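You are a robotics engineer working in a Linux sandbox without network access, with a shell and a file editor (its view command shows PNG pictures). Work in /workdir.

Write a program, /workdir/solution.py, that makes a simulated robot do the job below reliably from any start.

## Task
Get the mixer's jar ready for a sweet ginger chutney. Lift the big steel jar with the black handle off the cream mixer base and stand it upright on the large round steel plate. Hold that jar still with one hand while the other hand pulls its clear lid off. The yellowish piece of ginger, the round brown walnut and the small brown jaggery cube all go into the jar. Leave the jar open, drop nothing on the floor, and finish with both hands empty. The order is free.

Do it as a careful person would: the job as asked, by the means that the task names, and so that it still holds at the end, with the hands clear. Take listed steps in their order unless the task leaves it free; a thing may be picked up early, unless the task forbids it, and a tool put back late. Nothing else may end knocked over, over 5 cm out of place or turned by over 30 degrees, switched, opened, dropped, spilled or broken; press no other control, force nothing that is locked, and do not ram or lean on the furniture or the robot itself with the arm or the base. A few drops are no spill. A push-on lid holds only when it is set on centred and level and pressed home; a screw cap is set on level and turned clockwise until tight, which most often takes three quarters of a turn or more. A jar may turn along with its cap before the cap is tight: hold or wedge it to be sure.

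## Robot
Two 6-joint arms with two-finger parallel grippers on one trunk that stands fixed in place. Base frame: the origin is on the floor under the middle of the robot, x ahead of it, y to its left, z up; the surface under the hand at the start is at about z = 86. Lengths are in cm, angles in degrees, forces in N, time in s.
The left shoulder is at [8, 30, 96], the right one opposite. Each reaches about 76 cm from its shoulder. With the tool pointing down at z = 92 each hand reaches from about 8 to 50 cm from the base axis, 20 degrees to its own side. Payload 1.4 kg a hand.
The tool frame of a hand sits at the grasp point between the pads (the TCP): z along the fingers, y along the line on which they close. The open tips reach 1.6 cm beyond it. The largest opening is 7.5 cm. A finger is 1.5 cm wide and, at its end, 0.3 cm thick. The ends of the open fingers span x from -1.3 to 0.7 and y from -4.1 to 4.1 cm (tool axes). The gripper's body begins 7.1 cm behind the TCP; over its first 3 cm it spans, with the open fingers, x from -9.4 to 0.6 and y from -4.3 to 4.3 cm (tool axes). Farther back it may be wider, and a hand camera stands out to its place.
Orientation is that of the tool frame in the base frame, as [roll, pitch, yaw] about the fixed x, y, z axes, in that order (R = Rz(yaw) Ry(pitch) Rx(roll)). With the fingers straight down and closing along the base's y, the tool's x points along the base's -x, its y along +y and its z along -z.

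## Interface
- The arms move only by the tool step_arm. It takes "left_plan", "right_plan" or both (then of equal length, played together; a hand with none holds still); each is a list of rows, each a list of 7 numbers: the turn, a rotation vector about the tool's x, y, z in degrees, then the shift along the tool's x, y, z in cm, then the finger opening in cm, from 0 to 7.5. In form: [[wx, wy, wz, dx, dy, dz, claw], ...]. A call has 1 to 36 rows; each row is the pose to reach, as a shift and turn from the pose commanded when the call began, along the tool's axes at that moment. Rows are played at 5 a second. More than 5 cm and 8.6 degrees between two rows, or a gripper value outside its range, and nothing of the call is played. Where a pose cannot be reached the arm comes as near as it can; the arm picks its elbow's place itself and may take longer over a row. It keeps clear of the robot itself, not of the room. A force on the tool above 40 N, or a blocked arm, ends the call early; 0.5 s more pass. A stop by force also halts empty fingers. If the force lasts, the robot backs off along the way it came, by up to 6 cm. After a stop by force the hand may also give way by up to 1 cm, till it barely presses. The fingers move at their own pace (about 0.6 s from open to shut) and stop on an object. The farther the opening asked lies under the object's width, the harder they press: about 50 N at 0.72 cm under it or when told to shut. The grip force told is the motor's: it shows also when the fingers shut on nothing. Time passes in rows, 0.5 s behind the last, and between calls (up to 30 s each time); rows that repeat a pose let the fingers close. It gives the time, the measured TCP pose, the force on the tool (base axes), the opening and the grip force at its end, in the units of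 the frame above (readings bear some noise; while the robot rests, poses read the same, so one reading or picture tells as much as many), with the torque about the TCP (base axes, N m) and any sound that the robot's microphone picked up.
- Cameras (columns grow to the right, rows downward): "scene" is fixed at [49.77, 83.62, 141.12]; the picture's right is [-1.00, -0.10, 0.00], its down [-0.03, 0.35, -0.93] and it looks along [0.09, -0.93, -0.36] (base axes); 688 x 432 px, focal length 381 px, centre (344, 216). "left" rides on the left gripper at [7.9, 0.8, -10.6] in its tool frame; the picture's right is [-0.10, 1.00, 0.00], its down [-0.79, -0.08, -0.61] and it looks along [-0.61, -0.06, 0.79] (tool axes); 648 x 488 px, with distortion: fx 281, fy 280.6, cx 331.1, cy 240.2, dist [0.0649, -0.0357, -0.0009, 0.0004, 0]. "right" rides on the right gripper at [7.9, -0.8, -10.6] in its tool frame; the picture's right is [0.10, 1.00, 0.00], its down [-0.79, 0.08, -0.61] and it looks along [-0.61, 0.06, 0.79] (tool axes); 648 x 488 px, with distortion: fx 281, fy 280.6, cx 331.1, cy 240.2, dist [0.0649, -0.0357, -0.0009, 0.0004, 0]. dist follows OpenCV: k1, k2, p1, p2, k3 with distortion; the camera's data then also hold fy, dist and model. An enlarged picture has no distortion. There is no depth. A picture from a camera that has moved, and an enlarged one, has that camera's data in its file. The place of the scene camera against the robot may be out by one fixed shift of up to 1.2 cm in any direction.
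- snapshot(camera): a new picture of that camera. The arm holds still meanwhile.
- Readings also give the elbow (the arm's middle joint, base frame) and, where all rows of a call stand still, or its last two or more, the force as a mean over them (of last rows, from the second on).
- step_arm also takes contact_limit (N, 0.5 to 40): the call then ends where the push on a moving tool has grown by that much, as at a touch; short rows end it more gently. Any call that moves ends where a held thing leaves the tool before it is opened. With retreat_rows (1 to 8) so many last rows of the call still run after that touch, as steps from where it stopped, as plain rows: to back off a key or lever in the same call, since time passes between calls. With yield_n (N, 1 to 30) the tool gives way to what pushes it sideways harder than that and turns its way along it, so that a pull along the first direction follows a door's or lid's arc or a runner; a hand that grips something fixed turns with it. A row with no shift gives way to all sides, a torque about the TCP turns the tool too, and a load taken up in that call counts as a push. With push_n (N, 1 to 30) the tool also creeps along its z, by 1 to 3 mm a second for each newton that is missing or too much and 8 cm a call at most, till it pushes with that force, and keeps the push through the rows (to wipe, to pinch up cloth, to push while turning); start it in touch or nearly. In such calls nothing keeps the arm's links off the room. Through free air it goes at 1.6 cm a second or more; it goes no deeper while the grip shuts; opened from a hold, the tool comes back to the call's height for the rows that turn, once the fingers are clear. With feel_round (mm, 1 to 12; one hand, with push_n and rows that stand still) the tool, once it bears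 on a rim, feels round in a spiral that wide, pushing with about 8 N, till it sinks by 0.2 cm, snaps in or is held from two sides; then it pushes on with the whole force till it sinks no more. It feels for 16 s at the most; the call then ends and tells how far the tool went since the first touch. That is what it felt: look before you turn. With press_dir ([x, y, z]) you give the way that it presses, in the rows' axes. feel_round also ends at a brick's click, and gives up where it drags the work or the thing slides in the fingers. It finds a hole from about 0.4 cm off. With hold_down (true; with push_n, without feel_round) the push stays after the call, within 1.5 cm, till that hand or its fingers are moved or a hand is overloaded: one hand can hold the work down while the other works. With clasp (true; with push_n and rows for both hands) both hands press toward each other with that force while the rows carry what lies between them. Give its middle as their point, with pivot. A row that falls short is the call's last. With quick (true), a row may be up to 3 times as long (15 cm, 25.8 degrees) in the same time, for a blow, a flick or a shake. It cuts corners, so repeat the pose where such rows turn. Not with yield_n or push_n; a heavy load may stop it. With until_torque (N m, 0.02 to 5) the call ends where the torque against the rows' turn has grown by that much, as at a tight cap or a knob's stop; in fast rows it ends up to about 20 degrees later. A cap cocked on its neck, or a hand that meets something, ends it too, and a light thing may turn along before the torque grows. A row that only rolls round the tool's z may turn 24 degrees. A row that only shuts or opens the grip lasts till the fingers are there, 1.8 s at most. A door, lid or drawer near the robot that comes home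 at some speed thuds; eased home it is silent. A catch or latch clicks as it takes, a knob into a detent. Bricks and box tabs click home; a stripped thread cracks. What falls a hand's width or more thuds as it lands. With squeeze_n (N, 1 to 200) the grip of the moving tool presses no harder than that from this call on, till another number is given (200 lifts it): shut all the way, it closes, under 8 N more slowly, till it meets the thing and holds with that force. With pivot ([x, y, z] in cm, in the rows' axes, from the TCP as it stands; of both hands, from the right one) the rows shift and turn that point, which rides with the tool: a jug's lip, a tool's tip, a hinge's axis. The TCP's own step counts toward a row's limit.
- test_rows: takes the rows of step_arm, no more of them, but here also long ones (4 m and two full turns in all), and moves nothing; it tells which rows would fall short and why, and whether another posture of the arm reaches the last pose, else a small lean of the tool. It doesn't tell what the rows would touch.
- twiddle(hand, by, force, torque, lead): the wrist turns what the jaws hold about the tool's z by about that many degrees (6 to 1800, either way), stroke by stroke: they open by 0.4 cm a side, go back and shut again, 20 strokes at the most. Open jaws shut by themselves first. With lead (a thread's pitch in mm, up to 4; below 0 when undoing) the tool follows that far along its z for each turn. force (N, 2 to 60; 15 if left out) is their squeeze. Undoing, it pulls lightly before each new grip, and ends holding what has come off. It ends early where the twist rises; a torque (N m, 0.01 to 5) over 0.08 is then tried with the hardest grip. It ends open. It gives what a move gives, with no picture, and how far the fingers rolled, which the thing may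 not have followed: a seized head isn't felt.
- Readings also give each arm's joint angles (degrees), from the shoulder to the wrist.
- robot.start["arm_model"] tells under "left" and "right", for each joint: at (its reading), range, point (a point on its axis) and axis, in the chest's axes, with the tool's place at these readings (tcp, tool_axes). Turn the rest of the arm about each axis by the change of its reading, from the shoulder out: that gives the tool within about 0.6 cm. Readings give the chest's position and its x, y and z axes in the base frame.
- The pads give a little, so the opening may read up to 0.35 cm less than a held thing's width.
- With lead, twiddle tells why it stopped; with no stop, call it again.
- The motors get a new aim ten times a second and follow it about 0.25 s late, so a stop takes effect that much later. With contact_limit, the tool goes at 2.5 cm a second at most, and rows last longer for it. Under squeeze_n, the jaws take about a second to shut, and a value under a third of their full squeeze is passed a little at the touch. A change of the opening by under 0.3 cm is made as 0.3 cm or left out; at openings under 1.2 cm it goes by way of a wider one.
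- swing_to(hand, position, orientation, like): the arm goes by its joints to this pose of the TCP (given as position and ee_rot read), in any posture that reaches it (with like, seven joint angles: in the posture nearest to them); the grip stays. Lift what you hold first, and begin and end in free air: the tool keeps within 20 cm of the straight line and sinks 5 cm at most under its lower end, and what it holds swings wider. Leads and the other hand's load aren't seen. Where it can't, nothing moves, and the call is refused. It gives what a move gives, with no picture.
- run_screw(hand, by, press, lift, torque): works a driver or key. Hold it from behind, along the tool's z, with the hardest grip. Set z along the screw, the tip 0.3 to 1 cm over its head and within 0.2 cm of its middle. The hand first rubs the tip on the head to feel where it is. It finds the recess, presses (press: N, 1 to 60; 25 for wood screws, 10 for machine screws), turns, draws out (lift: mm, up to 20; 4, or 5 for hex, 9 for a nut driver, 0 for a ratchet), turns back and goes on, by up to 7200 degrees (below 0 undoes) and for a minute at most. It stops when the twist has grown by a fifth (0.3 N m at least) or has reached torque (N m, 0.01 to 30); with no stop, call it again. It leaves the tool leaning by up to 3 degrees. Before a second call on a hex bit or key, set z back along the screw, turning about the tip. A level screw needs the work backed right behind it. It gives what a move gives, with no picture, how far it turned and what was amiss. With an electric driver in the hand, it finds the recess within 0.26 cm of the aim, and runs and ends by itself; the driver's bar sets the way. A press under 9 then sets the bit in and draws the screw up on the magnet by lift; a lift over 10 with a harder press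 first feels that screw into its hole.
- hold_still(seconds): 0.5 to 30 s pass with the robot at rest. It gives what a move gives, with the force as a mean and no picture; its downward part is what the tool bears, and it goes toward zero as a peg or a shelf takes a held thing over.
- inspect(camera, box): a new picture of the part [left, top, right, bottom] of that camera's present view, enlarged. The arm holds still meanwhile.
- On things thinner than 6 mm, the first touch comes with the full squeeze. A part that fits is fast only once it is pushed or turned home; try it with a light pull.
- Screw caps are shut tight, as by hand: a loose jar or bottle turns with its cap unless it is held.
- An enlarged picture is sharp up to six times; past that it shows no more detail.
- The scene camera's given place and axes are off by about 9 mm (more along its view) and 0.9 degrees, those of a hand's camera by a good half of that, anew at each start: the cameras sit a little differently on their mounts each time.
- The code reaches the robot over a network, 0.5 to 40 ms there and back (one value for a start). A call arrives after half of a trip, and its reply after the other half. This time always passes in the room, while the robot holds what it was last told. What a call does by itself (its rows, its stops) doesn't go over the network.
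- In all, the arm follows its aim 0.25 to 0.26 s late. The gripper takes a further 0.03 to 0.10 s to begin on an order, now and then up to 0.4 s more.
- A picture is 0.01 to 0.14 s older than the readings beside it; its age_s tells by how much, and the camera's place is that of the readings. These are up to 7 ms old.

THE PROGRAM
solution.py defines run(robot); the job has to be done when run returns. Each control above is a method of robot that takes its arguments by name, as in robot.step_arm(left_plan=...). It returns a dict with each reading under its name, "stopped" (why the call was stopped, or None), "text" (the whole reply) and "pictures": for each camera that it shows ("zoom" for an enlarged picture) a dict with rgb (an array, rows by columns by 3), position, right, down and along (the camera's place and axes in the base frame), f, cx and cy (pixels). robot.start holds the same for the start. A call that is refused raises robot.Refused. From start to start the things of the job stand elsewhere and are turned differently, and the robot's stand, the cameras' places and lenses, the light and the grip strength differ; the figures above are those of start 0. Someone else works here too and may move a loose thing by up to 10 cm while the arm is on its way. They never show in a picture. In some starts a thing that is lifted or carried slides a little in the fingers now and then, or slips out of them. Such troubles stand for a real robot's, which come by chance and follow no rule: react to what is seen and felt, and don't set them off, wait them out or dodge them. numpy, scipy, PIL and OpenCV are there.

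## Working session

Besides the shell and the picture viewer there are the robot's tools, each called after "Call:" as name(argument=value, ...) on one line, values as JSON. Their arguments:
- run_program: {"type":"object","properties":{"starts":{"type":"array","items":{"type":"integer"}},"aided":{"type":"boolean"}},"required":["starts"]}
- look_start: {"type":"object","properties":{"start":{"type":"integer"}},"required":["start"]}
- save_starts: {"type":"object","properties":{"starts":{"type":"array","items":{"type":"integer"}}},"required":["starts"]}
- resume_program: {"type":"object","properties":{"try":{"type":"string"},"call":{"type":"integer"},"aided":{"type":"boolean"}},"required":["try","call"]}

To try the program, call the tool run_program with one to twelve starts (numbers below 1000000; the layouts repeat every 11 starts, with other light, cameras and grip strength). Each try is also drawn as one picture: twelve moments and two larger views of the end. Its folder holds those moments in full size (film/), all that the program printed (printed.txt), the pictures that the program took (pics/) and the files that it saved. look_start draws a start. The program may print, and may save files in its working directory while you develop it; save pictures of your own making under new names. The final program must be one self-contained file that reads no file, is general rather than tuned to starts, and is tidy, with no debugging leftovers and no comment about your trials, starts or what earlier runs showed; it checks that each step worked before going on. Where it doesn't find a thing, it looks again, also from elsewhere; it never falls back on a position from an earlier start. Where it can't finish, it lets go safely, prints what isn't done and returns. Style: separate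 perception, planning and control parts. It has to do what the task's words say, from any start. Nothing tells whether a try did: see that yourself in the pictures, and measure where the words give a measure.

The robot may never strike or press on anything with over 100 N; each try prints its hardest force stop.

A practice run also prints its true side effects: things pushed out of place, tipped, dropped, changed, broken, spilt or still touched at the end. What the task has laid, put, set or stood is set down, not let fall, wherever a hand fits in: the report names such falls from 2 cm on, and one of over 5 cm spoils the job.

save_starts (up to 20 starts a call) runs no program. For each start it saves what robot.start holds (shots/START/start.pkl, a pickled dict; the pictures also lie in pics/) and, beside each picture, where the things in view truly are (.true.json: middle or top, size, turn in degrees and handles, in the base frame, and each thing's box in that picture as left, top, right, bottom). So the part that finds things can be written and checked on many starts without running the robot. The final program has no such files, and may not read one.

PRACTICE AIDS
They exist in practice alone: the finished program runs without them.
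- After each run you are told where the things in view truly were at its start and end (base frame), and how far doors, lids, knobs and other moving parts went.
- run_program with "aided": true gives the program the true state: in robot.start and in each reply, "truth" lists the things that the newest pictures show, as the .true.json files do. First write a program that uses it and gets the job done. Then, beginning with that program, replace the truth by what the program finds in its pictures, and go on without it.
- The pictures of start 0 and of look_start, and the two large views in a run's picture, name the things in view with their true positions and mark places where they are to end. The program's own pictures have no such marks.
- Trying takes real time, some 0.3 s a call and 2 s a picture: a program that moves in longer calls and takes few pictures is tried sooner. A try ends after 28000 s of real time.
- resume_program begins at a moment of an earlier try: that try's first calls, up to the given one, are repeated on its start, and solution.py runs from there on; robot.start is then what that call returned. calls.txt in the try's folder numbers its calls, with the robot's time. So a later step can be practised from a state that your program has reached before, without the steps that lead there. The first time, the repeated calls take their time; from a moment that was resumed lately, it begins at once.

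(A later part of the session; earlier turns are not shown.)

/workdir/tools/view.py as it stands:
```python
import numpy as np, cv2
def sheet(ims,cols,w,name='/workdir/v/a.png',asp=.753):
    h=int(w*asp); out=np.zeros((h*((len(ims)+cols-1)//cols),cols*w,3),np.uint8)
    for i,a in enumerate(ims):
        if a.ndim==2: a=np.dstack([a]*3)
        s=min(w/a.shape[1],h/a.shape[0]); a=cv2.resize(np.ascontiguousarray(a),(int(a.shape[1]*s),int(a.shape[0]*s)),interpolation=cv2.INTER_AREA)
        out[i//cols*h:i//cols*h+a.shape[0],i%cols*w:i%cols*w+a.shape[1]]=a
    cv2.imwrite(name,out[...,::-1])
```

```bash
cd /workdir && cat src/f_counter.py src/g_space.py
```

```text
# ======================================================================================
# Perception: the counter and what lies on it
# ======================================================================================

INGREDIENT_Z = COUNTER_Z + 1.3
# Typical value and spread of: the three tints, the area in cm2 and length over width.
INGREDIENT_LOOKS = {
    "ginger": ([0.07, 0.20, 0.8, 7.5, 2.0], [0.025, 0.035, 0.14, 2.0, 0.6]),
    "walnut": ([0.12, 0.18, 0.65, 8.0, 1.15], [0.025, 0.035, 0.11, 1.2, 0.13]),
    "jaggery cube": ([0.24, 0.27, 0.45, 6.2, 1.2], [0.035, 0.045, 0.12, 1.2, 0.15]),
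}


@dataclass
class Counter:
    """The counter's front edge."""
    inward: np.ndarray
    edge: float

    def depth(self, points):
        return points @ self.inward - self.edge

    def strip(self, near, far, step):
        """Points of the counter between two depths that lie about within an arm's reach."""
        points = lattice((110, 110, 0), step) @ turn(2, bearing(self.inward)).T
        points += (self.edge + near) * self.inward + COUNTER_Z * UP
        depth = self.depth(points)
        return points[(depth > near - 0.01) & (depth < far + 0.01) & (arm_distance(points) < 82)]

    def colour(self, view):
        """The counter's colour in this view, or None if it shows too little of it."""
        points = self.strip(2, 35, 2)
        colours = view.rgb[view.index(view.project(points[view.shows(points)]))].astype(np.float32)
        if len(colours) < 30:
            return None
        return np.median(colours[colours[:, 1] <= 1.6 * np.percentile(colours[:, 1], 25)], axis=0)


def tints(view, reference):
    """Per pixel, against a reference colour: log(R/G), log(G/B) and log(R)."""
    smooth = cv2.GaussianBlur(view.rgb.astype(np.float32), (0, 0), 0.9)
    red, green, blue = cv2.split(np.log((smooth + 3) / (reference + 3)))
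    return red - green, green - blue, red


def find_counter(views, things):
    """The straight line in front of the things where grey stone gives way to coloured fronts."""
    points = at_height(lattice((70, 70, 0), 1) + np.mean(things, axis=0), COUNTER_Z - 3)
    warmth = np.ma.masked_all((len(views), len(points)))
    for row, view in zip(warmth, views):
        seen = view.shows(points)
        colours = np.log(view.rgb[view.index(view.project(points[seen]))] + 10.0)
        row[seen] = colours[:, 0] - colours[:, 2]
    warmth = np.ma.median(warmth, axis=0)
    points, warmth = points[~np.ma.getmaskarray(warmth)], warmth.compressed()
    options = []
    for inward in toward(np.arange(-120, 120, 0.5)):
        last = min(thing @ inward for thing in things) - 6
        bins = np.arange(last - 50, last + 4, 0.5)
        total, count = (np.convolve(np.histogram(points @ inward, bins, weights=weights)[0],
                                    np.ones(6), "valid") for weights in (warmth, None))
        mean = total / np.maximum(count, 1)
        contrast = (mean[:-6] - mean[6:]) * np.sqrt(np.minimum(count[:-6], count[6:]))
        options.append((contrast.max(), Counter(inward, bins[contrast.argmax() + 6])))
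    return max(options, key=lambda option: option[0])[1]


def find_clutter(views, counter):
    """Points over the counter behind which no view shows bare stone, or that no view shows."""
    floor = counter.strip(4, 50, 1)
    points = floor + np.arange(1, 12)[:, None, None] * UP
    seen, busy = np.zeros((2,) + points.shape[:2])
    for view in views:
        reference = counter.colour(view)
        if reference is None:
            continue
        redness, yellowness, light = tints(view, reference)
        marked = (view.edges(1.2).max(-1) > 110) | (abs(light - 0.1) > 0.4) | (np.hypot(redness, yellowness) > 0.2)
        pixels = view.index(view.project(points))
        seen += view.clear[pixels]
        busy += view.clear[pixels] * cv2.dilate(marked.astype(np.uint8), np.ones((4, 4)))[pixels]
    standing = np.logical_and.accumulate((seen >= 3) & (busy >= 0.85 * seen))
    return points[standing & standing[1]], floor[seen[0] - busy[0] < 1]


@dataclass
class Piece:
    """A blob on the counter that may be an ingredient."""
    centre: np.ndarray
    yaw: float  # of its long axis
    looks: np.ndarray
    trust: float  # near and steep views count most

    def misfit(self, name):
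        typical, spread = INGREDIENT_LOOKS[name]
        return float((((self.looks - typical) / spread) ** 2).sum())


def find_pieces(view, counter):
    """Small ochre or brown blobs that this view shows whole."""
    reference = counter.colour(view)
    if reference is None:
        return []
    redness, yellowness, light = tints(view, reference)
    mask = (redness + yellowness > 0.16) & (yellowness > 0.08) & (redness > 0) & (light > 0.1)
    mask = cv2.morphologyEx(mask.astype(np.uint8), cv2.MORPH_OPEN, np.ones((3, 3)))
    _, labels, boxes, _ = cv2.connectedComponentsWithStats(mask)
    pieces = []
    for label in np.flatnonzero(boxes[1:, 4] > 40) + 1:
        rows, columns = np.nonzero(labels == label)
        pixels = np.column_stack([columns, rows])
        rays = view.rays(pixels)
        shares = (rays @ view.axes[:, 2]) ** 3 / view.focal.prod()
        sight = unit(shares @ rays)
        if view.clear[rows, columns].mean() < 0.97 or sight[2] > -0.2:
            continue
        distance = (INGREDIENT_Z - view.position[2]) / sight[2]
        centre = view.position + distance * sight
        area = shares.sum() * distance ** 2
        if not (3 < area < 22 and 0 < counter.depth(centre) and arm_distance(centre) < 82):
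            continue
        _, width, length = np.sqrt(abs(np.linalg.eigvalsh(np.cov(rays.T, aweights=shares))))
        aside = unit(np.cross(sight, UP))
        ahead = np.cross(UP, aside)
        footprint = np.cov(view.on_plane(pixels, INGREDIENT_Z).T)
        footprint -= np.outer(ahead, ahead) * (0.5 * level_length(sight) / sight[2]) ** 2
        looks = [np.median(redness[rows, columns]), np.median(yellowness[rows, columns]),
                 np.median(light[rows, columns]), area, length / width]
        pieces.append(Piece(centre, bearing(np.linalg.eigh(footprint)[1][:, 2]), np.array(looks),
                            (30 * sight[2] / distance) ** 2))
    return pieces


def merge_pieces(pieces):
    """One piece for each spot where blobs of at least two views agree."""
    merged = []
    pieces = sorted(pieces, key=lambda piece: -piece.trust)
    while pieces:
        close = [level_length(piece.centre - pieces[0].centre) < 2.2 for piece in pieces]
        group = list(itertools.compress(pieces, close))
        pieces = [piece for piece, taken in zip(pieces, close) if not taken]
        if len(group) > 1:
            trust = np.array([piece.trust for piece in group])
            centre, axis, looks = (np.average(column, axis=0, weights=trust) for column in zip(
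                *((piece.centre, toward(2 * piece.yaw), piece.looks) for piece in group)))
            merged.append(Piece(centre, bearing(axis) / 2, looks, trust.sum()))
    return merged


def name_pieces(pieces, names, limit=22):
    """The likeliest piece for each name; a name that fits none is left out."""
    options = [[None] + [piece for piece in pieces if piece.misfit(name) < limit] for name in names]

    def cost(choice):
        taken = [id(piece) for piece in choice if piece]
        return np.inf if len(set(taken)) < len(taken) else sum(
            piece.misfit(name) if piece else limit for name, piece in zip(names, choice))

    best = min(itertools.product(*options), key=cost)
    return {name: piece for name, piece in zip(names, best) if piece}


# ======================================================================================
# Planning: free space
#
# Every obstacle is an upright ring: x, y, inner radius, outer radius, bottom, top.
# ======================================================================================

CAMERA_SEAT = np.array([7.9, 0.0, -10.6])
CAMERA_TILT = 37.6  # the camera looks this much above the fingers' direction


class Setback(Exception):
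    """A step can't be planned or didn't work out."""


def ring(foot, inner, outer, low, high):
    return [foot[0], foot[1], inner, outer, foot[2] + low, foot[2] + high]


def lid_rings(foot, knob=True):
    rings = [ring(foot, 0, LID_RADIUS, 0, 1.2)]
    return rings + [ring(foot, 0, 4, 0, 2.1), ring(foot, 0, KNOB_RADIUS, 0, LID_HEIGHT)] * knob


def handle_rings(jar):
    out = toward(jar.yaw)
    rings = [ring(jar.foot + HANDLE_REACH * out, 0, HANDLE_RADIUS, HANDLE_LOW, HANDLE_HIGH + 0.5)]
    return rings + [ring(jar.foot + reach * out, 0, HANDLE_RADIUS, height - 0.8, height + 0.8)
                    for reach in (7.4, 8.6, 9.8) for height in (HANDLE_LOW, HANDLE_HIGH)]


def piece_balls(name, piece):
    """Balls (x, y, z, radius) that enclose an ingredient."""
    spread, radius = ((-1.9, 0, 1.9), 1.5) if name == "ginger" else ((0,), 1.8)
    return np.array([[*(piece.centre + shift * toward(piece.yaw)), radius] for shift in spread])


def disc_balls(foot, radius, height):
    """Small balls around the rim of a level disc."""
    rim = foot + (radius - 0.5) * toward(np.arange(0, 360, 20.0)) + (height + 0.5) * UP
    return np.column_stack([rim, np.full(len(rim), 0.5)])


def in_tool_frame(balls, tcp, tool):
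    return np.column_stack([(balls[:, :3] - tcp) @ tool, balls[:, 3]])


def gripper_balls(gap):
    """Balls that stand for the fingers, the gripper's body, its camera and the wrist."""
    balls = []
    for z in np.arange(1.6, -7.5, -1):
        back = max(-9.4, -1.3 - 1.14 * (1.6 - z))
        thickness = np.interp(z, [-5, -0.5, 1.6], [2.8, 0.7, 0.3])
        balls += [(x, side * (gap / 2 + y), z, 0) for x in (0.6, (0.6 + back) / 2, back)
                  for y in (0, thickness) for side in (1, -1)]
    balls += [(x, y, z, 2.4) for x in (-1.6, -4.4, -7.2) for y in (-2.1, 2.1) for z in (-9.4, -12)]
    balls += [(*CAMERA_SEAT + [0.6, 0, -0.8], 2.2), (5.5, 0, -11.5, 1.2), (2.5, 0, -11.5, 1.2)]
    return np.array(balls + [(*-WRIST_TO_TCP, 4.0)])


def arm_balls(hand, q, on_tool):
    """Centres (..., n, 3) and radii of the balls on the tool and of those along the arm."""
    origins, _, tcp, tool = chain(hand, q)
    shares = np.linspace(0, 1, 5)[:, None]
    links = [origins[..., j, None, :] * (1 - shares) + origins[..., j + 1, None, :] * shares
             for j in (1, 2, 3)]
    centres = tcp[..., None, :] + on_tool[:, :3] @ np.swapaxes(tool, -1, -2)
    return np.concatenate([centres] + links, -2), np.r_[on_tool[:, 3], np.repeat([4.5, 4.5, 3.8], 5)]


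@dataclass
class Scene:
    """What is known about the counter and the things on it."""
    counter: Counter
    mixer: np.ndarray
    plate: np.ndarray
    jar: Jar
    lid: np.ndarray = None  # its foot, once it lies on the counter
    pieces: dict = field(default_factory=dict)
    clutter: np.ndarray = field(default_factory=lambda: np.zeros((0, 3)))
    doubtful: np.ndarray = field(default_factory=lambda: np.zeros((0, 3)))

    def rings(self, skip):
        """Obstacles for the known things, without the parts named in skip."""
        foot = self.jar.foot
        parts = {
            "mixer": [ring(self.mixer, 0, 12.3, 0, 9), ring(self.mixer, 0, 10.5, 0, 12),
                      ring(self.mixer, 0, 8.5, 0, 15), ring(self.mixer, 0, 5.8, 0, 16.4)],
            "plate": [ring(self.plate, 11.4, 12.5, 0, PLATE_HEIGHT)],
            "jar": [ring(foot, 0, 5.5, 0, 4), ring(foot, 5.9, 6.3, 4, 10),
                    ring(foot, 6.2, JAR_RADIUS, 10, JAR_HEIGHT)],
            "handle": handle_rings(self.jar) if self.jar.yaw is not None else [ring(foot, 0, 12, 4, 15)]}
        if self.jar.lidded or self.lid is not None:
            parts["lid"] = lid_rings(foot + JAR_HEIGHT * UP if self.jar.lidded else self.lid,
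                                     "knob" not in skip)
        for name, piece in self.pieces.items():
            parts[name] = [ring(ball, 0, ball[3], -1.3, 1.3) for ball in piece_balls(name, piece)]
        return np.array([row for name, rows in parts.items() if name not in skip for row in rows])


class Space:
    """The room that one arm has, with what it carries, while the other arm stands still."""

    def __init__(self, scene, hand, gap, other=None, skip=(), carried=np.zeros((0, 4))):
        self.hand, self.counter = hand, scene.counter
        self.laden = len(carried) > 0
        self.on_tool = np.vstack([carried, gripper_balls(gap)])
        self.rings = scene.rings(skip)
        self.clutter = cKDTree(scene.clutter) if len(scene.clutter) and "clutter" not in skip else None
        self.other = None
        if other is not None:
            self.other = arm_balls(OTHER[hand], other, gripper_balls(WIDE_OPEN))
        # Fingers and what they carry may come down to the counter; the rest has to stay off it.
        self.may_touch = np.r_[np.ones(len(carried)), gripper_balls(gap)[:, 3] == 0, np.zeros(15)]

    def clearance(self, q):
        """Distance to the nearest obstacle for each row of joint angles; far below 0 for NaN."""
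        q = np.asarray(q)
        result = np.full(q.shape[:-1], -99.0)
        valid = np.isfinite(q).all(-1)
        if valid.any():
            batches = np.array_split(q[valid], valid.sum() // 300 + 1)
            result[valid] = np.concatenate([self._clearance(batch) for batch in batches])
        return result

    def _clearance(self, q):
        centres, radii = arm_balls(self.hand, q, self.on_tool)
        z = centres[..., 2]
        room = z - COUNTER_Z + 2.5 * self.may_touch
        for x, y, inner, outer, low, high in self.rings:
            radius = level_length(centres - [x, y, 0])
            across, along = np.maximum(inner - radius, radius - outer), np.maximum(low - z, z - high)
            room = np.minimum(room, np.hypot(across.clip(0), along.clip(0)) + np.maximum(across, along).clip(None, 0))
        if self.clutter:
            room = np.minimum(room, self.clutter.query(centres, distance_upper_bound=9)[0])
        if self.other:
            for radius in np.unique(self.other[1]):
                balls = cKDTree(self.other[0][self.other[1] == radius])
                room = np.minimum(room, balls.query(centres, distance_upper_bound=16)[0] - radius - 1)
        return (room - radii).min(-1)

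    def passable(self, path, margins=2.5):
        free = (self.clearance(path) >= margins).all()
        return free and (not self.laden or self.counter.depth(forward(self.hand, path)[0]).min() > 1)

    def route(self, start, goal, margin=2.5):
        """A short path in joint space that keeps off the obstacles as far as its ends allow."""
        ends = np.array([start, goal])
        end_room = self.clearance(ends) - 0.3
        tcp, tool = forward(self.hand, ends)
        shifts = [rise * UP - back * unit(at_height(tcp - ARM_BASE[self.hand], 0))
                  for rise, back in ((4, 0), (10, 2), (18, 6), (2, 8), (8, 16))]
        chance = np.random.default_rng(0)
        scatter = chance.uniform(0, 1, (120, 1)) * (goal - start) + start
        scatter += chance.normal([0, -15, 5, 0, 0, 0], [12, 15, 18, 18, 15, 8], (120, 6))
        nodes = np.vstack([ends] + [inverse(self.hand, tcp + shift, tool, 2) for shift in shifts]
                          + [np.clip(scatter, JOINT_LOW + 6, JOINT_HIGH - 6)])
        nodes = nodes[np.r_[True, True, self.clearance(nodes[2:]) > margin]]
        weights = np.array([1, 1, 0.8, 0.45, 0.3, 0.2])  # cm of travel per degree, roughly
        lengths = np.linalg.norm((nodes[:, None] - nodes) * weights, axis=-1) + 3
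        checked = {}
        while len(checked) < 400:
            _, previous = dijkstra(lengths, indices=0, return_predecessors=True)
            order = [1]
            while order[0] > 0:
                order.insert(0, previous[order[0]])
            if order[0] < 0:
                break
            legs = list(zip(order, order[1:]))
            for a, b in legs:
                if (a, b) not in checked:
                    leg = checked[a, b] = np.linspace(nodes[a], nodes[b], int(lengths[a, b] / 1.2))
                    away = np.linalg.norm((leg[:, None] - ends) * weights, axis=-1)
                    if not self.passable(leg, np.minimum(margin, (end_room + 0.06 * away).min(1))):
                        lengths[a, b] = lengths[b, a] = np.inf
                        break
            else:
                return np.vstack([checked[leg] for leg in legs])
        raise Setback(f"the {self.hand} arm has no free way")


def straight(hand, start, end, count=12):
    """Joint path (NaN where out of reach) on which the tool goes straight between two poses."""
    shares = np.linspace(0, 1, count)[:, None]
    twist = Rotation.from_matrix(end[1] @ start[1].T).as_rotvec()
    return inverse(hand, start[0] + shares * (end[0] - start[0]),
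                   Rotation.from_rotvec(shares * twist).as_matrix() @ start[1])
```

```bash
cd /workdir && cat src/h_plan.py; cat dev/t14.py; cat dev/lib.py; cat dev/wrap.py
```

```text
# ======================================================================================
# Planning: where to look, grip and let go
# ======================================================================================

HANDLE_OPENING, KNOB_OPENING = 5.0, 7.0
HANDLE_GRIP_HEIGHT = 8.1
KNOB_ROOT = 2.3  # height on the lid at which the fingertips meet its dome
MOST_OFF_CENTRE = 3.4  # how far from the plate's middle the jar may be stood, for reach


@dataclass
class Move:
    """A working pose of one hand, with the joint path on which it is approached."""
    hand: str
    approach: np.ndarray
    cost: float

    @property
    def joints(self):
        return self.approach[-1]

    @property
    def pose(self):
        return forward(self.hand, self.joints)


def combinations(*values):
    return [column.ravel().astype(float) for column in np.meshgrid(*values, indexing="ij")]


def cheapest(options):
    return min(filter(None, options), key=lambda option: option.cost, default=None)


def strain(q):
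    """Cost of postures near the joints' ends; infinite where out of reach."""
    slack = np.minimum(q - JOINT_LOW, JOINT_HIGH - q)
    return np.nan_to_num((((16 - slack).clip(0) / 8) ** 2).sum(-1), nan=np.inf)


def tip_depth(pitch):
    """How far the fingertips reach below the TCP."""
    return 1.6 * np.sin(np.radians(pitch)) + 0.6 * np.cos(np.radians(pitch))


def best_move(space, tcp, tool, cost, standoffs, least_room, good_room=2.0):
    """The cheapest of the poses that can be approached in a straight line from a standoff."""
    q = inverse(space.hand, tcp, tool, 5)
    cost = cost + strain(q)
    tcp, best = np.broadcast_to(tcp, q.shape[:-1] + (3,)), None
    order = np.argsort(cost)[:np.isfinite(cost).sum()]
    for batch in np.array_split(order, len(order) // 25 + 1):
        if best and cost[batch[0]] >= best.cost:
            break
        batch = batch[space.clearance(q[batch]) >= least_room]
        for rank, standoff in enumerate(standoffs if len(batch) else ()):
            line = np.linspace(1, 0, 9)[:, None] * np.broadcast_to(standoff, tcp.shape)[batch, None]
            paths = inverse(space.hand, tcp[batch, None] + line, tool[batch, None], 3)
            room = space.clearance(paths).min(1)
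            total = np.where(room < least_room, np.inf, cost[batch] + 0.3 * rank + 2 * (good_room - room).clip(0) ** 2)
            if total.min() < (best.cost if best else np.inf):
                best = Move(space.hand, paths[total.argmin()], total.min())
    return best


def plan_look(space, target, distance, elevation, aside=0):
    """A pose from which the camera sees the target past the fingers and past the other things."""
    radial = bearing(target - ARM_BASE[space.hand])
    swing, rise, reach, offset = combinations(
        np.arange(-45, 46, 15), elevation + np.array([-24, -16, -8, 0, 10, 20]),
        distance * np.array([0.8, 1, 1.25, 1.55, 1.9]), (20, 29))
    eyes = target - reach[:, None] * tool_axes(radial + swing, rise)[..., 2]
    tool = tool_axes(radial + swing, rise - offset + CAMERA_TILT)
    sight = eyes[:, None] + np.linspace(0, 1, 20)[:, None] * (target - eyes)[:, None]
    blocked = np.zeros(len(eyes), bool)
    for x, y, _, outer, _, high in space.rings:
        if high > COUNTER_Z + 3.5 and level_length(target - [x, y, 0]) > outer + 0.5 and outer > 2:
            blocked |= ((level_length(sight - [x, y, 0]) < outer + 1) & (sight[..., 2] < high + 1)).any(1)
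    cost = (((swing - aside) / 25) ** 2 + ((rise - elevation) / 10) ** 2 + (np.log(reach / distance) / 0.2) ** 2
            + (offset > 25) + 30 * blocked)
    return best_move(space, eyes - tool @ CAMERA_SEAT, tool, cost, [np.zeros(3)], 3.0)


def plan_handle_grip(scene, hand, least_angle, other=None):
    """A grip on the handle's bar. The nearer its angle is to 90, the less the jar can tip in it."""
    jar = scene.jar
    side, angle, pitch = combinations((1, -1), np.arange(least_angle, 101, 10), (12, 18, 24))
    tool = tool_axes(jar.yaw + 180 + side * angle, pitch)
    bar = jar.foot + HANDLE_REACH * toward(jar.yaw) + HANDLE_GRIP_HEIGHT * UP
    return best_move(Space(scene, hand, HANDLE_OPENING, other), bar + 0.8 * tool[..., 2], tool,
                     ((angle - 88) / 18) ** 2 + ((pitch - 19) / 8) ** 2, [-8 * tool[..., 2]], 0.3, 1.0)


def knob_poses(jar, heading, pitch):
    return jar.foot + (JAR_HEIGHT + KNOB_ROOT + tip_depth(pitch))[..., None] * UP, tool_axes(heading, pitch)


def knob_standoffs(heading):
    return [3 * UP - 6 * toward(heading), 1.5 * UP - 7 * toward(heading)]


def plan_knob_grip(scene, hand, other=None):
    """A grip on the lid's knob, steep enough if it can be for setting the lid down level."""
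    swing, pitch = combinations(np.arange(-60, 61, 15), np.arange(0, 61, 5))
    heading = bearing(scene.jar.foot - ARM_BASE[hand]) + swing
    return best_move(Space(scene, hand, KNOB_OPENING, other, ["knob"]), *knob_poses(scene.jar, heading, pitch),
                     (swing / 50) ** 2 + ((pitch - 38) / 18) ** 2, knob_standoffs(heading), 0.6, 1.0)


@dataclass
class Opening:
    hold: Move
    pull: Move

    @property
    def cost(self):
        return self.hold.cost + self.pull.cost


def plan_opening(scene):
    """One hand on the handle and the other on the knob, for the jar as it stands."""
    options = []
    for holder in HANDS:
        hold = plan_handle_grip(scene, holder, 50)
        pull = hold and plan_knob_grip(scene, OTHER[holder], hold.joints)
        options.append(pull and Opening(hold, pull))
    return cheapest(options)


def with_jar(scene, **changes):
    return replace(scene, jar=replace(scene.jar, **changes))


def carry_path(scene, grip, foot, swing, other=None):
    """Joint path that lifts the jar, turns it by swing and lowers it on foot; None if blocked."""
    start, (tcp, tool) = scene.jar.foot, grip.pose
    high = max(start[2] + 4, foot[2] + 5)
    feet = np.vstack([np.linspace(start, at_height(start, high), 5), at_height(np.linspace(start, foot, 25), high),
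                      np.linspace(at_height(foot, high), foot, 15)])
    turns = turn(2, np.r_[np.zeros(5), np.linspace(0, swing, 25), np.full(15, swing)])
    path = inverse(grip.hand, feet + turns @ (tcp - start), turns @ tool, 4)
    body = np.vstack([disc_balls(start, *circle) for circle in ((JAR_FOOT_RADIUS, 0), (6.1, 4), (6.4, 9), (LID_RADIUS, 15))])
    space = Space(scene, grip.hand, 2, other, ["jar", "handle", "lid"], in_tool_frame(body, tcp, tool))
    return path if np.isfinite(path).all() and space.passable(path[4:], 0.6) else None


@dataclass
class Transfer:
    grip: Move
    foot: np.ndarray
    swing: float
    cost: float


def plan_transfer(scene, grips):
    """Which of the grips takes the jar to where on the plate, so that it can be opened there."""
    inward = bearing(sum(ARM_BASE.values()) / 2 - scene.plate)
    shifts = [np.zeros(3)] + [share * MOST_OFF_CENTRE * toward(inward + angle)
                              for share, angle in ((0.5, -22), (0.5, 22), (1, -22), (1, 22), (1, 100), (1, -100))]
    swings, options = np.arange(-165, 181, 15.0), []
    for shift in shifts:
        foot = at_height(scene.plate + shift, PLATE_FLOOR_Z)
        openings = [plan_opening(with_jar(scene, foot=foot, yaw=scene.jar.yaw + swing, seated=False))
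                    for swing in swings]
        direct = np.array([opening.cost if opening else 60 for opening in openings])
        after_turning = (direct + 12 + abs(wrap(swings - swings[:, None])) / 45).min(1)
        cost = np.minimum(direct, after_turning) + (level_length(shift) / 2.2) ** 2 + (swings / 90) ** 2
        for grip in grips:
            tcp, tool = grip.pose
            ends = inverse(grip.hand, foot + turn(2, swings) @ (tcp - scene.jar.foot), turn(2, swings) @ tool, 5)
            options += [Transfer(grip, foot, swing, total) for swing, total
                        in zip(swings, cost + grip.cost + strain(ends)) if np.isfinite(total)]
    return next((option for option in sorted(options, key=lambda option: option.cost)
                 if carry_path(scene, option.grip, option.foot, option.swing) is not None), None)


def wanted_swing(scene, planner):
    """The turn of the jar about its axis after which the planner does best; None if none helps."""
    swings = np.arange(-180, 180, 15.0)
    plans = [planner(with_jar(scene, yaw=scene.jar.yaw + swing)) for swing in swings]
    cost = np.array([plan.cost if plan else 30 for plan in plans])
    cost = cost + 0.15 * (np.roll(cost, 1) + np.roll(cost, -1)) + abs(swings) / 60
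    return swings[cost.argmin()] if any(plans) else None


@dataclass
class Stroke:
    """A pose at which the hand takes hold, and the joint path along which it then works."""
    grip: Move
    path: np.ndarray
    amount: float
    cost: float


def plan_twist(scene, hand, swing, other):
    """A stroke that turns the standing jar by its knob, by as much of swing as the wrist allows."""
    gripping = Space(scene, hand, KNOB_OPENING, other, ["knob"])
    turning = Space(scene, hand, KNOB_OPENING, other, ["knob", "handle"])
    middle, pitch = combinations(np.arange(-60, 61, 10), np.arange(-5, 76, 10))
    for amount in swing / np.array([1, 2, 3, 4, 6]):
        heading = bearing(scene.jar.foot - ARM_BASE[hand]) + middle[:, None] + amount * np.linspace(-0.5, 0.5, 9)
        tcp, tool = knob_poses(scene.jar, heading, pitch[:, None])
        paths = inverse(hand, tcp, tool, 5)
        cost = np.where(turning.clearance(paths[:, ::4]).min(1) > 0.5, strain(paths).max(1), np.inf)
        grip = best_move(gripping, tcp[:, 0], tool[:, 0], cost + (middle / 60) ** 2 + ((pitch - 30) / 50) ** 2,
                         knob_standoffs(heading[:, 0]), 0.5, 1.0)
        if grip:
            knob, axes = grip.pose
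            path = inverse(hand, knob, turn(2, np.linspace(0, amount, 40)) @ axes)
            return Stroke(grip, path, amount, grip.cost + 3 * swing / amount)
    return None


def plan_lid_rest(scene, hand, pitch_held, other):
    """Where to put the held lid down: on bare counter, clear of the ways to the ingredients."""
    spots = scene.counter.strip(LID_RADIUS + 2, 26, 2)
    in_the_way = np.vstack([scene.clutter, scene.doubtful, disc_balls(scene.plate, 13, 0)[:, :3],
                            disc_balls(scene.mixer, 13, 0)[:, :3], [scene.plate, scene.mixer]])
    room = cKDTree(in_the_way[:, :2]).query(spots[:, :2])[0] - LID_RADIUS
    for piece in scene.pieces.values():
        base = min(ARM_BASE.values(), key=lambda base: level_length(piece.centre - base))
        length = max(8, level_length(piece.centre - base) - 45)
        lane = piece.centre + np.linspace(0, length, 12)[:, None] * toward(bearing(base - piece.centre))
        room = np.minimum(room, level_length(spots[:, None] - lane).min(1) - LID_RADIUS - 5)
    index, pitch = combinations(np.flatnonzero(room > 1), np.unique(np.maximum(pitch_held, (0, 36, 42))))
    spots, room = spots[index.astype(int)], room[index.astype(int)]
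    heading = bearing(spots - ARM_BASE[hand])
    cost = (((pitch - pitch_held) / 15) ** 2 + ((5 - room).clip(0) / 2) ** 2 + level_length(spots - scene.jar.foot) / 25
            + ((12 - scene.counter.depth(spots)).clip(0) / 3) ** 2)
    return best_move(Space(scene, hand, KNOB_OPENING, other), spots + (KNOB_ROOT + tip_depth(pitch))[:, None] * UP,
                     tool_axes(heading, pitch), cost, [9 * UP, 9 * UP - 3 * toward(heading)], 0.5, 1.2)


def plan_pick(scene, hand, name, other):
    """A grip across an ingredient, with the fingertips just over what it lies on."""
    piece = scene.pieces[name]
    swing, pitch = combinations(np.arange(-110, 111, 10), (38, 42, 46, 52, 60, 70, 80))
    heading = bearing(piece.centre - ARM_BASE[hand]) + swing
    cost = (swing / 70) ** 2 + ((pitch - 56) / 20) ** 2
    if name == "ginger":
        askew = abs(wrap(heading - piece.yaw, 180))
        cost += np.where(askew > 32, np.inf, (askew / 14) ** 2)
    floor = PLATE_FLOOR_Z if level_length(piece.centre - scene.plate) < PLATE_RADIUS else COUNTER_Z
    tcp = at_height(piece.centre, floor + 0.1) + tip_depth(pitch)[:, None] * UP
    return best_move(Space(scene, hand, WIDE_OPEN, other, [name]), tcp, tool_axes(heading, pitch), cost,
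                     [8 * UP - 3 * toward(heading), 6 * UP - 6 * toward(heading)], 0.1, 1.5)


def plan_rake(scene, hand, name, other):
    """A stroke of the shut fingers, laid flat on an ingredient, that draws it nearer."""
    piece = scene.pieces[name]
    space = Space(scene, hand, 0, other, [name])
    radial = bearing(piece.centre - ARM_BASE[hand])
    options = []
    for angle, length in itertools.product((0, 25, -25, 50, -50), (10, 6)):
        shift = -length * toward(radial + angle)
        track = piece.centre + np.linspace(0.3, 1, 6)[:, None] * shift
        room = (level_length(track[:, None, :2] - space.rings[:, :2]) - space.rings[:, 3]).min()
        if room < 2.5 or scene.counter.depth(track[-1]) < 6:
            continue
        swing, pitch, roll = combinations((-15, -4, 4, 15), (24, 28, 34), (90, -90))
        grip = best_move(space, at_height(piece.centre, COUNTER_Z + 2.2) + 1.2 * toward(radial + swing),
                         tool_axes(radial + swing, pitch, roll), (swing / 15) ** 2 + ((pitch - 32) / 8) ** 2,
                         [5 * UP - back * toward(radial) for back in (1, 2.5)], 0.5)
        if grip:
            tcp, tool = grip.pose
            path = straight(hand, (tcp, tool), (tcp + shift, tool))
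            if space.passable(path, 0.5):
                options.append(Stroke(grip, path, length, grip.cost + (angle / 30) ** 2 - length / 3 + max(0, 6 - room)))
    return cheapest(options)


def plan_release(scene, hand, carried, opening, other):
    """The deepest pose in the open jar's mouth at which the fingers can let a thing go."""
    foot = scene.jar.foot
    swing, pitch, ahead, height = combinations((-30, 0, 30), np.arange(5, 71, 5), np.arange(-3, 3.1), np.arange(9, 18.1))
    heading = bearing(foot - ARM_BASE[hand]) + swing
    tcp, tool = foot + ahead[:, None] * toward(heading) + height[:, None] * UP, tool_axes(heading, pitch)
    thing = tcp[:, None] + carried[:, :3] @ np.swapaxes(tool, 1, 2)
    outmost = (level_length(thing - foot) + carried[:, 3]).max(1)
    lift = (foot[2] + JAR_HEIGHT + 2 - (thing[..., 2] - carried[:, 3]).min(1)).clip(0.5)[:, None]
    cost = np.where(outmost > 5.5, np.inf, height + (swing / 40) ** 2 + (outmost - 4).clip(0) ** 2)
    return best_move(Space(scene, hand, opening, other, carried=carried), tcp, tool, cost,
                     [lift * UP, lift * (UP - 0.5 * toward(heading))], 0.8, 1.6)

from lib import *
def desc(m):
    if not m: return 'None'
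    p,R=m.pose; return f'{m.hand[0]} {p} hd {bearing(R[:,2]):.0f} p {-np.degrees(np.arcsin(R[2,2])):.0f} q3 {m.joints[2]:.0f} c {m.cost:.1f}'
def grips(sc): return [g for h in HANDS if (g:=plan_handle_grip(sc,h,70))]
for s in map(int,sys.argv[1:]) if sys.argv[1:] else STARTS:
    f=f'../data/sc{s}.pkl'
    if not os.path.exists(f):
        T,V,p,p2=cached(s); C=find_counter(V[:16],[p,p2]); cl,un=find_clutter(V,C); pickle.dump((T,p,p2,C,cl,un),open(f,'wb'))
    T,p,p2,C,cl,un=pickle.load(open(f,'rb'))
    P={k:Piece(T[k]['centre'],T[k]['yaw'],0,0) for k in INGREDIENT_LOOKS}
    def rm(X): return X[np.all([level_length(X-c)>r for c,r in [(p,17),(p2,15)]+[(q.centre,6) for q in P.values()]],0)&(C.depth(X)>(20 if s==17 else 0))]
    sc=Scene(C,at_height(p,86),p2,Jar(p,T['big mixer jar']['yaw']),None,P,rm(cl),rm(un)[:0]); t=time.time(); print('==',s)
    if not grips(sc):
        w=wanted_swing(sc,lambda s:cheapest(grips(s))); st=cheapest(plan_twist(sc,h,w,None) for h in HANDS); print(' twist',w,st.amount,desc(st.grip)); sc.jar.yaw+=w
    tr=plan_transfer(sc,grips(sc)); print(' carry',desc(tr.grip),tr.foot-p2,tr.swing,'t %.1f'%(time.time()-t)); sc=with_jar(sc,foot=tr.foot,yaw=sc.jar.yaw+tr.swing,seated=False)
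    if not plan_opening(sc):
        w=wanted_swing(sc,plan_opening); st=cheapest(plan_twist(sc,h,w,None) for h in HANDS); print(' twist',w,st.amount,desc(st.grip)); sc.jar.yaw+=w
    o=plan_opening(sc); print(' hold',desc(o.hold),'a %.0f'%wrap(bearing(o.hold.pose[1][:,2])-sc.jar.yaw-180),'| pull',desc(o.pull)); sc.jar.lidded=False
    m=plan_lid_rest(sc,o.pull.hand,-np.degrees(np.arcsin(o.pull.pose[1][2,2])),o.hold.joints); print(' lid',desc(m)); sc.lid=m and at_height(m.pose[0],86)
    for k in sorted(P,key=lambda k:arm_distance(P[k].centre)):
        m=plan_pick(sc,'left',k,None)
        if m:
            car=in_tool_frame(piece_balls(k,P[k]),*m.pose); del P[k]; r=plan_release(sc,'left',car,4.5,None); t1=time.time(); n=r and len(Space(sc,'left',3.5,carried=car).route(m.approach[0],r.approach[0])); print('  ',k[0],desc(m),'|',desc(r),n,'%.1f'%(time.time()-t1))
        else: st=plan_rake(sc,'left',k,None); print('  ',k[0],'rake',st and desc(st.grip),st and forward('left',st.path[-1])[0]); del P[k]
import sys,glob,pickle,time,os
sys.path.append('/workdir/tools'); os.path.exists('/workdir/v/a.png') and os.remove('/workdir/v/a.png')
from view import sheet
for _f in sorted(glob.glob('/workdir/src/*.py')): exec(compile(open(_f).read(),_f,'exec'))
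np.set_printoptions(precision=1,suppress=True,linewidth=200)
STARTS=[11,12,13,15,16,17,18,19,20,21]
def rec(s):
    L=pickle.load(open(f'/workdir/data/r{s}.pkl' if isinstance(s,int) else f'/workdir/runs/{s}/rec.pkl','rb'))
    for n,kw,r in L:
        for p in r['pictures'].values(): p['rgb']=cv2.imdecode(p['rgb'],1)
    return L
def rpose(r,h): return np.array(r[h+'_position'])+READING_OFFSET,Rotation.from_euler('xyz',r[h+'_ee_rot'],degrees=True).as_matrix()
def truths(L):
    T={}
    for n,kw,r in L:
        for t in r.get('truth') or []: T.setdefault(t['name']+(str(t['size'][0]) if t['name']=='lime' else ''),t)
    return T
def jar_truth(T):
    j=T['big mixer jar']; return np.array(j['centre'])-2.55*toward(j['yaw'])-7.5*UP,j['yaw']
def views(L):
    out=[]; last=L[0][2]
    for i,(n,kw,r) in enumerate(L):
        if 'left_position' in r: last=r
        if n in('snapshot','inspect') and kw['camera'] in HANDS:
            h=kw['camera']; v=View(list(r['pictures'].values())[0],h,inverse(h,*rpose(last,h),-20),last[h+'_finger_gap'],0.); v.truth=r.get('truth'); v.call=i; out.append(v)
    return out
def anchors(v,T):
    out=[]; im=cv2.GaussianBlur(v.rgb.astype(np.float32),(0,0),.7); R,G,B=im[...,0],im[...,1],im[...,2]
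    for names,w in ((['walnut','jaggery cube'],np.minimum(R-1.3*B,4*(R-G))),([n for n in T if n in('lime3.5','lime4.0')],np.minimum(G-1.3*B,4*(G-.85*R)))):
        n,lab,st,ce=cv2.connectedComponentsWithStats((w>18).astype(np.uint8))
        for nm in names:
            X=np.array(T[nm]['centre']); p=v.project(X); d=np.linalg.norm(X-v.position); a=(281*T[nm]['size'][0]/d)**2*.85/max(.01,(X-v.position)@v.axes[:,2]/d)**3
            ok=[i for i in range(1,n) if .6*a<st[i,4]<1.7*a and np.linalg.norm(ce[i]-p)<281*2.5/d and v.clear[lab==i].all() and .7<st[i,2]/st[i,3]<1.45]
            if len(ok)==1: out.append((nm,X,v.local_rays(ce[ok[0]])))
    return out
def calibrated(s,n=16,L=None):
    import t3
    L=L or rec(s); T=truths(L); V=views(L); C=Calibration(); C.views=V[:n]; C.play=np.zeros((len(C.views),6)); C.matches=[m for m in t3.D[s][1] if m[1][0]<n]
    for h in HANDS:
        W=[v for v in V if v.hand==h][:8]; r=fingertip_rays(W)
        if r is not None: C.fingertips[h]=(W[0].mount,r)
    C.solve()
    for v,p in zip(V,C.play): v.mask_gripper(*C.place(v,p))
    W=V[:16]; c,yaw=jar_truth(T)
    p,m=locate(W,Jar(None).outline,c,5); p2,m2=locate(W,plate_outline,at_height(T['steel plate']['centre'],86),5)
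    for _ in range(2):
        C.landmarks=[(MIXER_SEAT_Z+9,sightings(W,Jar(None).outline,p,9)),(87.6,sightings(W,plate_outline,p2,1.6))]; C.solve((8,4,2,1,1))
        p,m=locate(W,Jar(None).outline,at_height(p,101),3); p2,m2=locate(W,plate_outline,at_height(p2,86),3)
    for v in V[n:]: v.mask_gripper(*C.place(v))
    return T,V,C,(p,m),(p2,m2)

def cached(s):
    f=f'/workdir/data/c{s}.pkl'
    if not os.path.exists(f):
        T,V,C,(p,m),(p2,m2)=calibrated(s,22); c,yaw=jar_truth(T); pl=at_height(T['steel plate']['centre'],86)
        a=bearing((p+p2)/2-[6,0,0])-bearing((c+pl)/2-[6,0,0]); g=lambda X:at_height((p+p2)/2+turn(2,a)@(X-(c+pl)/2),X[2])
        T={k:{**t,'centre':g(np.array(t['centre'])),'yaw':t.get('yaw',0)+a} for k,t in T.items()}
        for v in V: v._edges={}
        pickle.dump((T,V,p,p2),open(f,'wb'))
    return pickle.load(open(f,'rb'))


# ---- development recorder (not part of the final program)
import pickle as _pickle, traceback as _tb
np.set_printoptions(precision=1, suppress=True, linewidth=200)
class _Rec:
    def __init__(s, robot):
        s._r = robot; s.Refused = robot.Refused; s.start = robot.start; s.log = [('start', {}, s._pack(robot.start))]
    def _pack(s, r):
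        r = dict(r); r['pictures'] = {k: {**p, 'rgb': cv2.imencode('.png', np.ascontiguousarray(p['rgb']))[1]} for k, p in (r.get('pictures') or {}).items()}; return r
    def __getattr__(s, name):
        def call(**kw):
            r = getattr(s._r, name)(**kw); s.log.append((name, kw, s._pack(r))); return r
        return call
_run = run
def run(robot):
    rec = _Rec(robot)
    try: _run(rec)
    finally: _pickle.dump(rec.log, open('rec.pkl', 'wb'))
```

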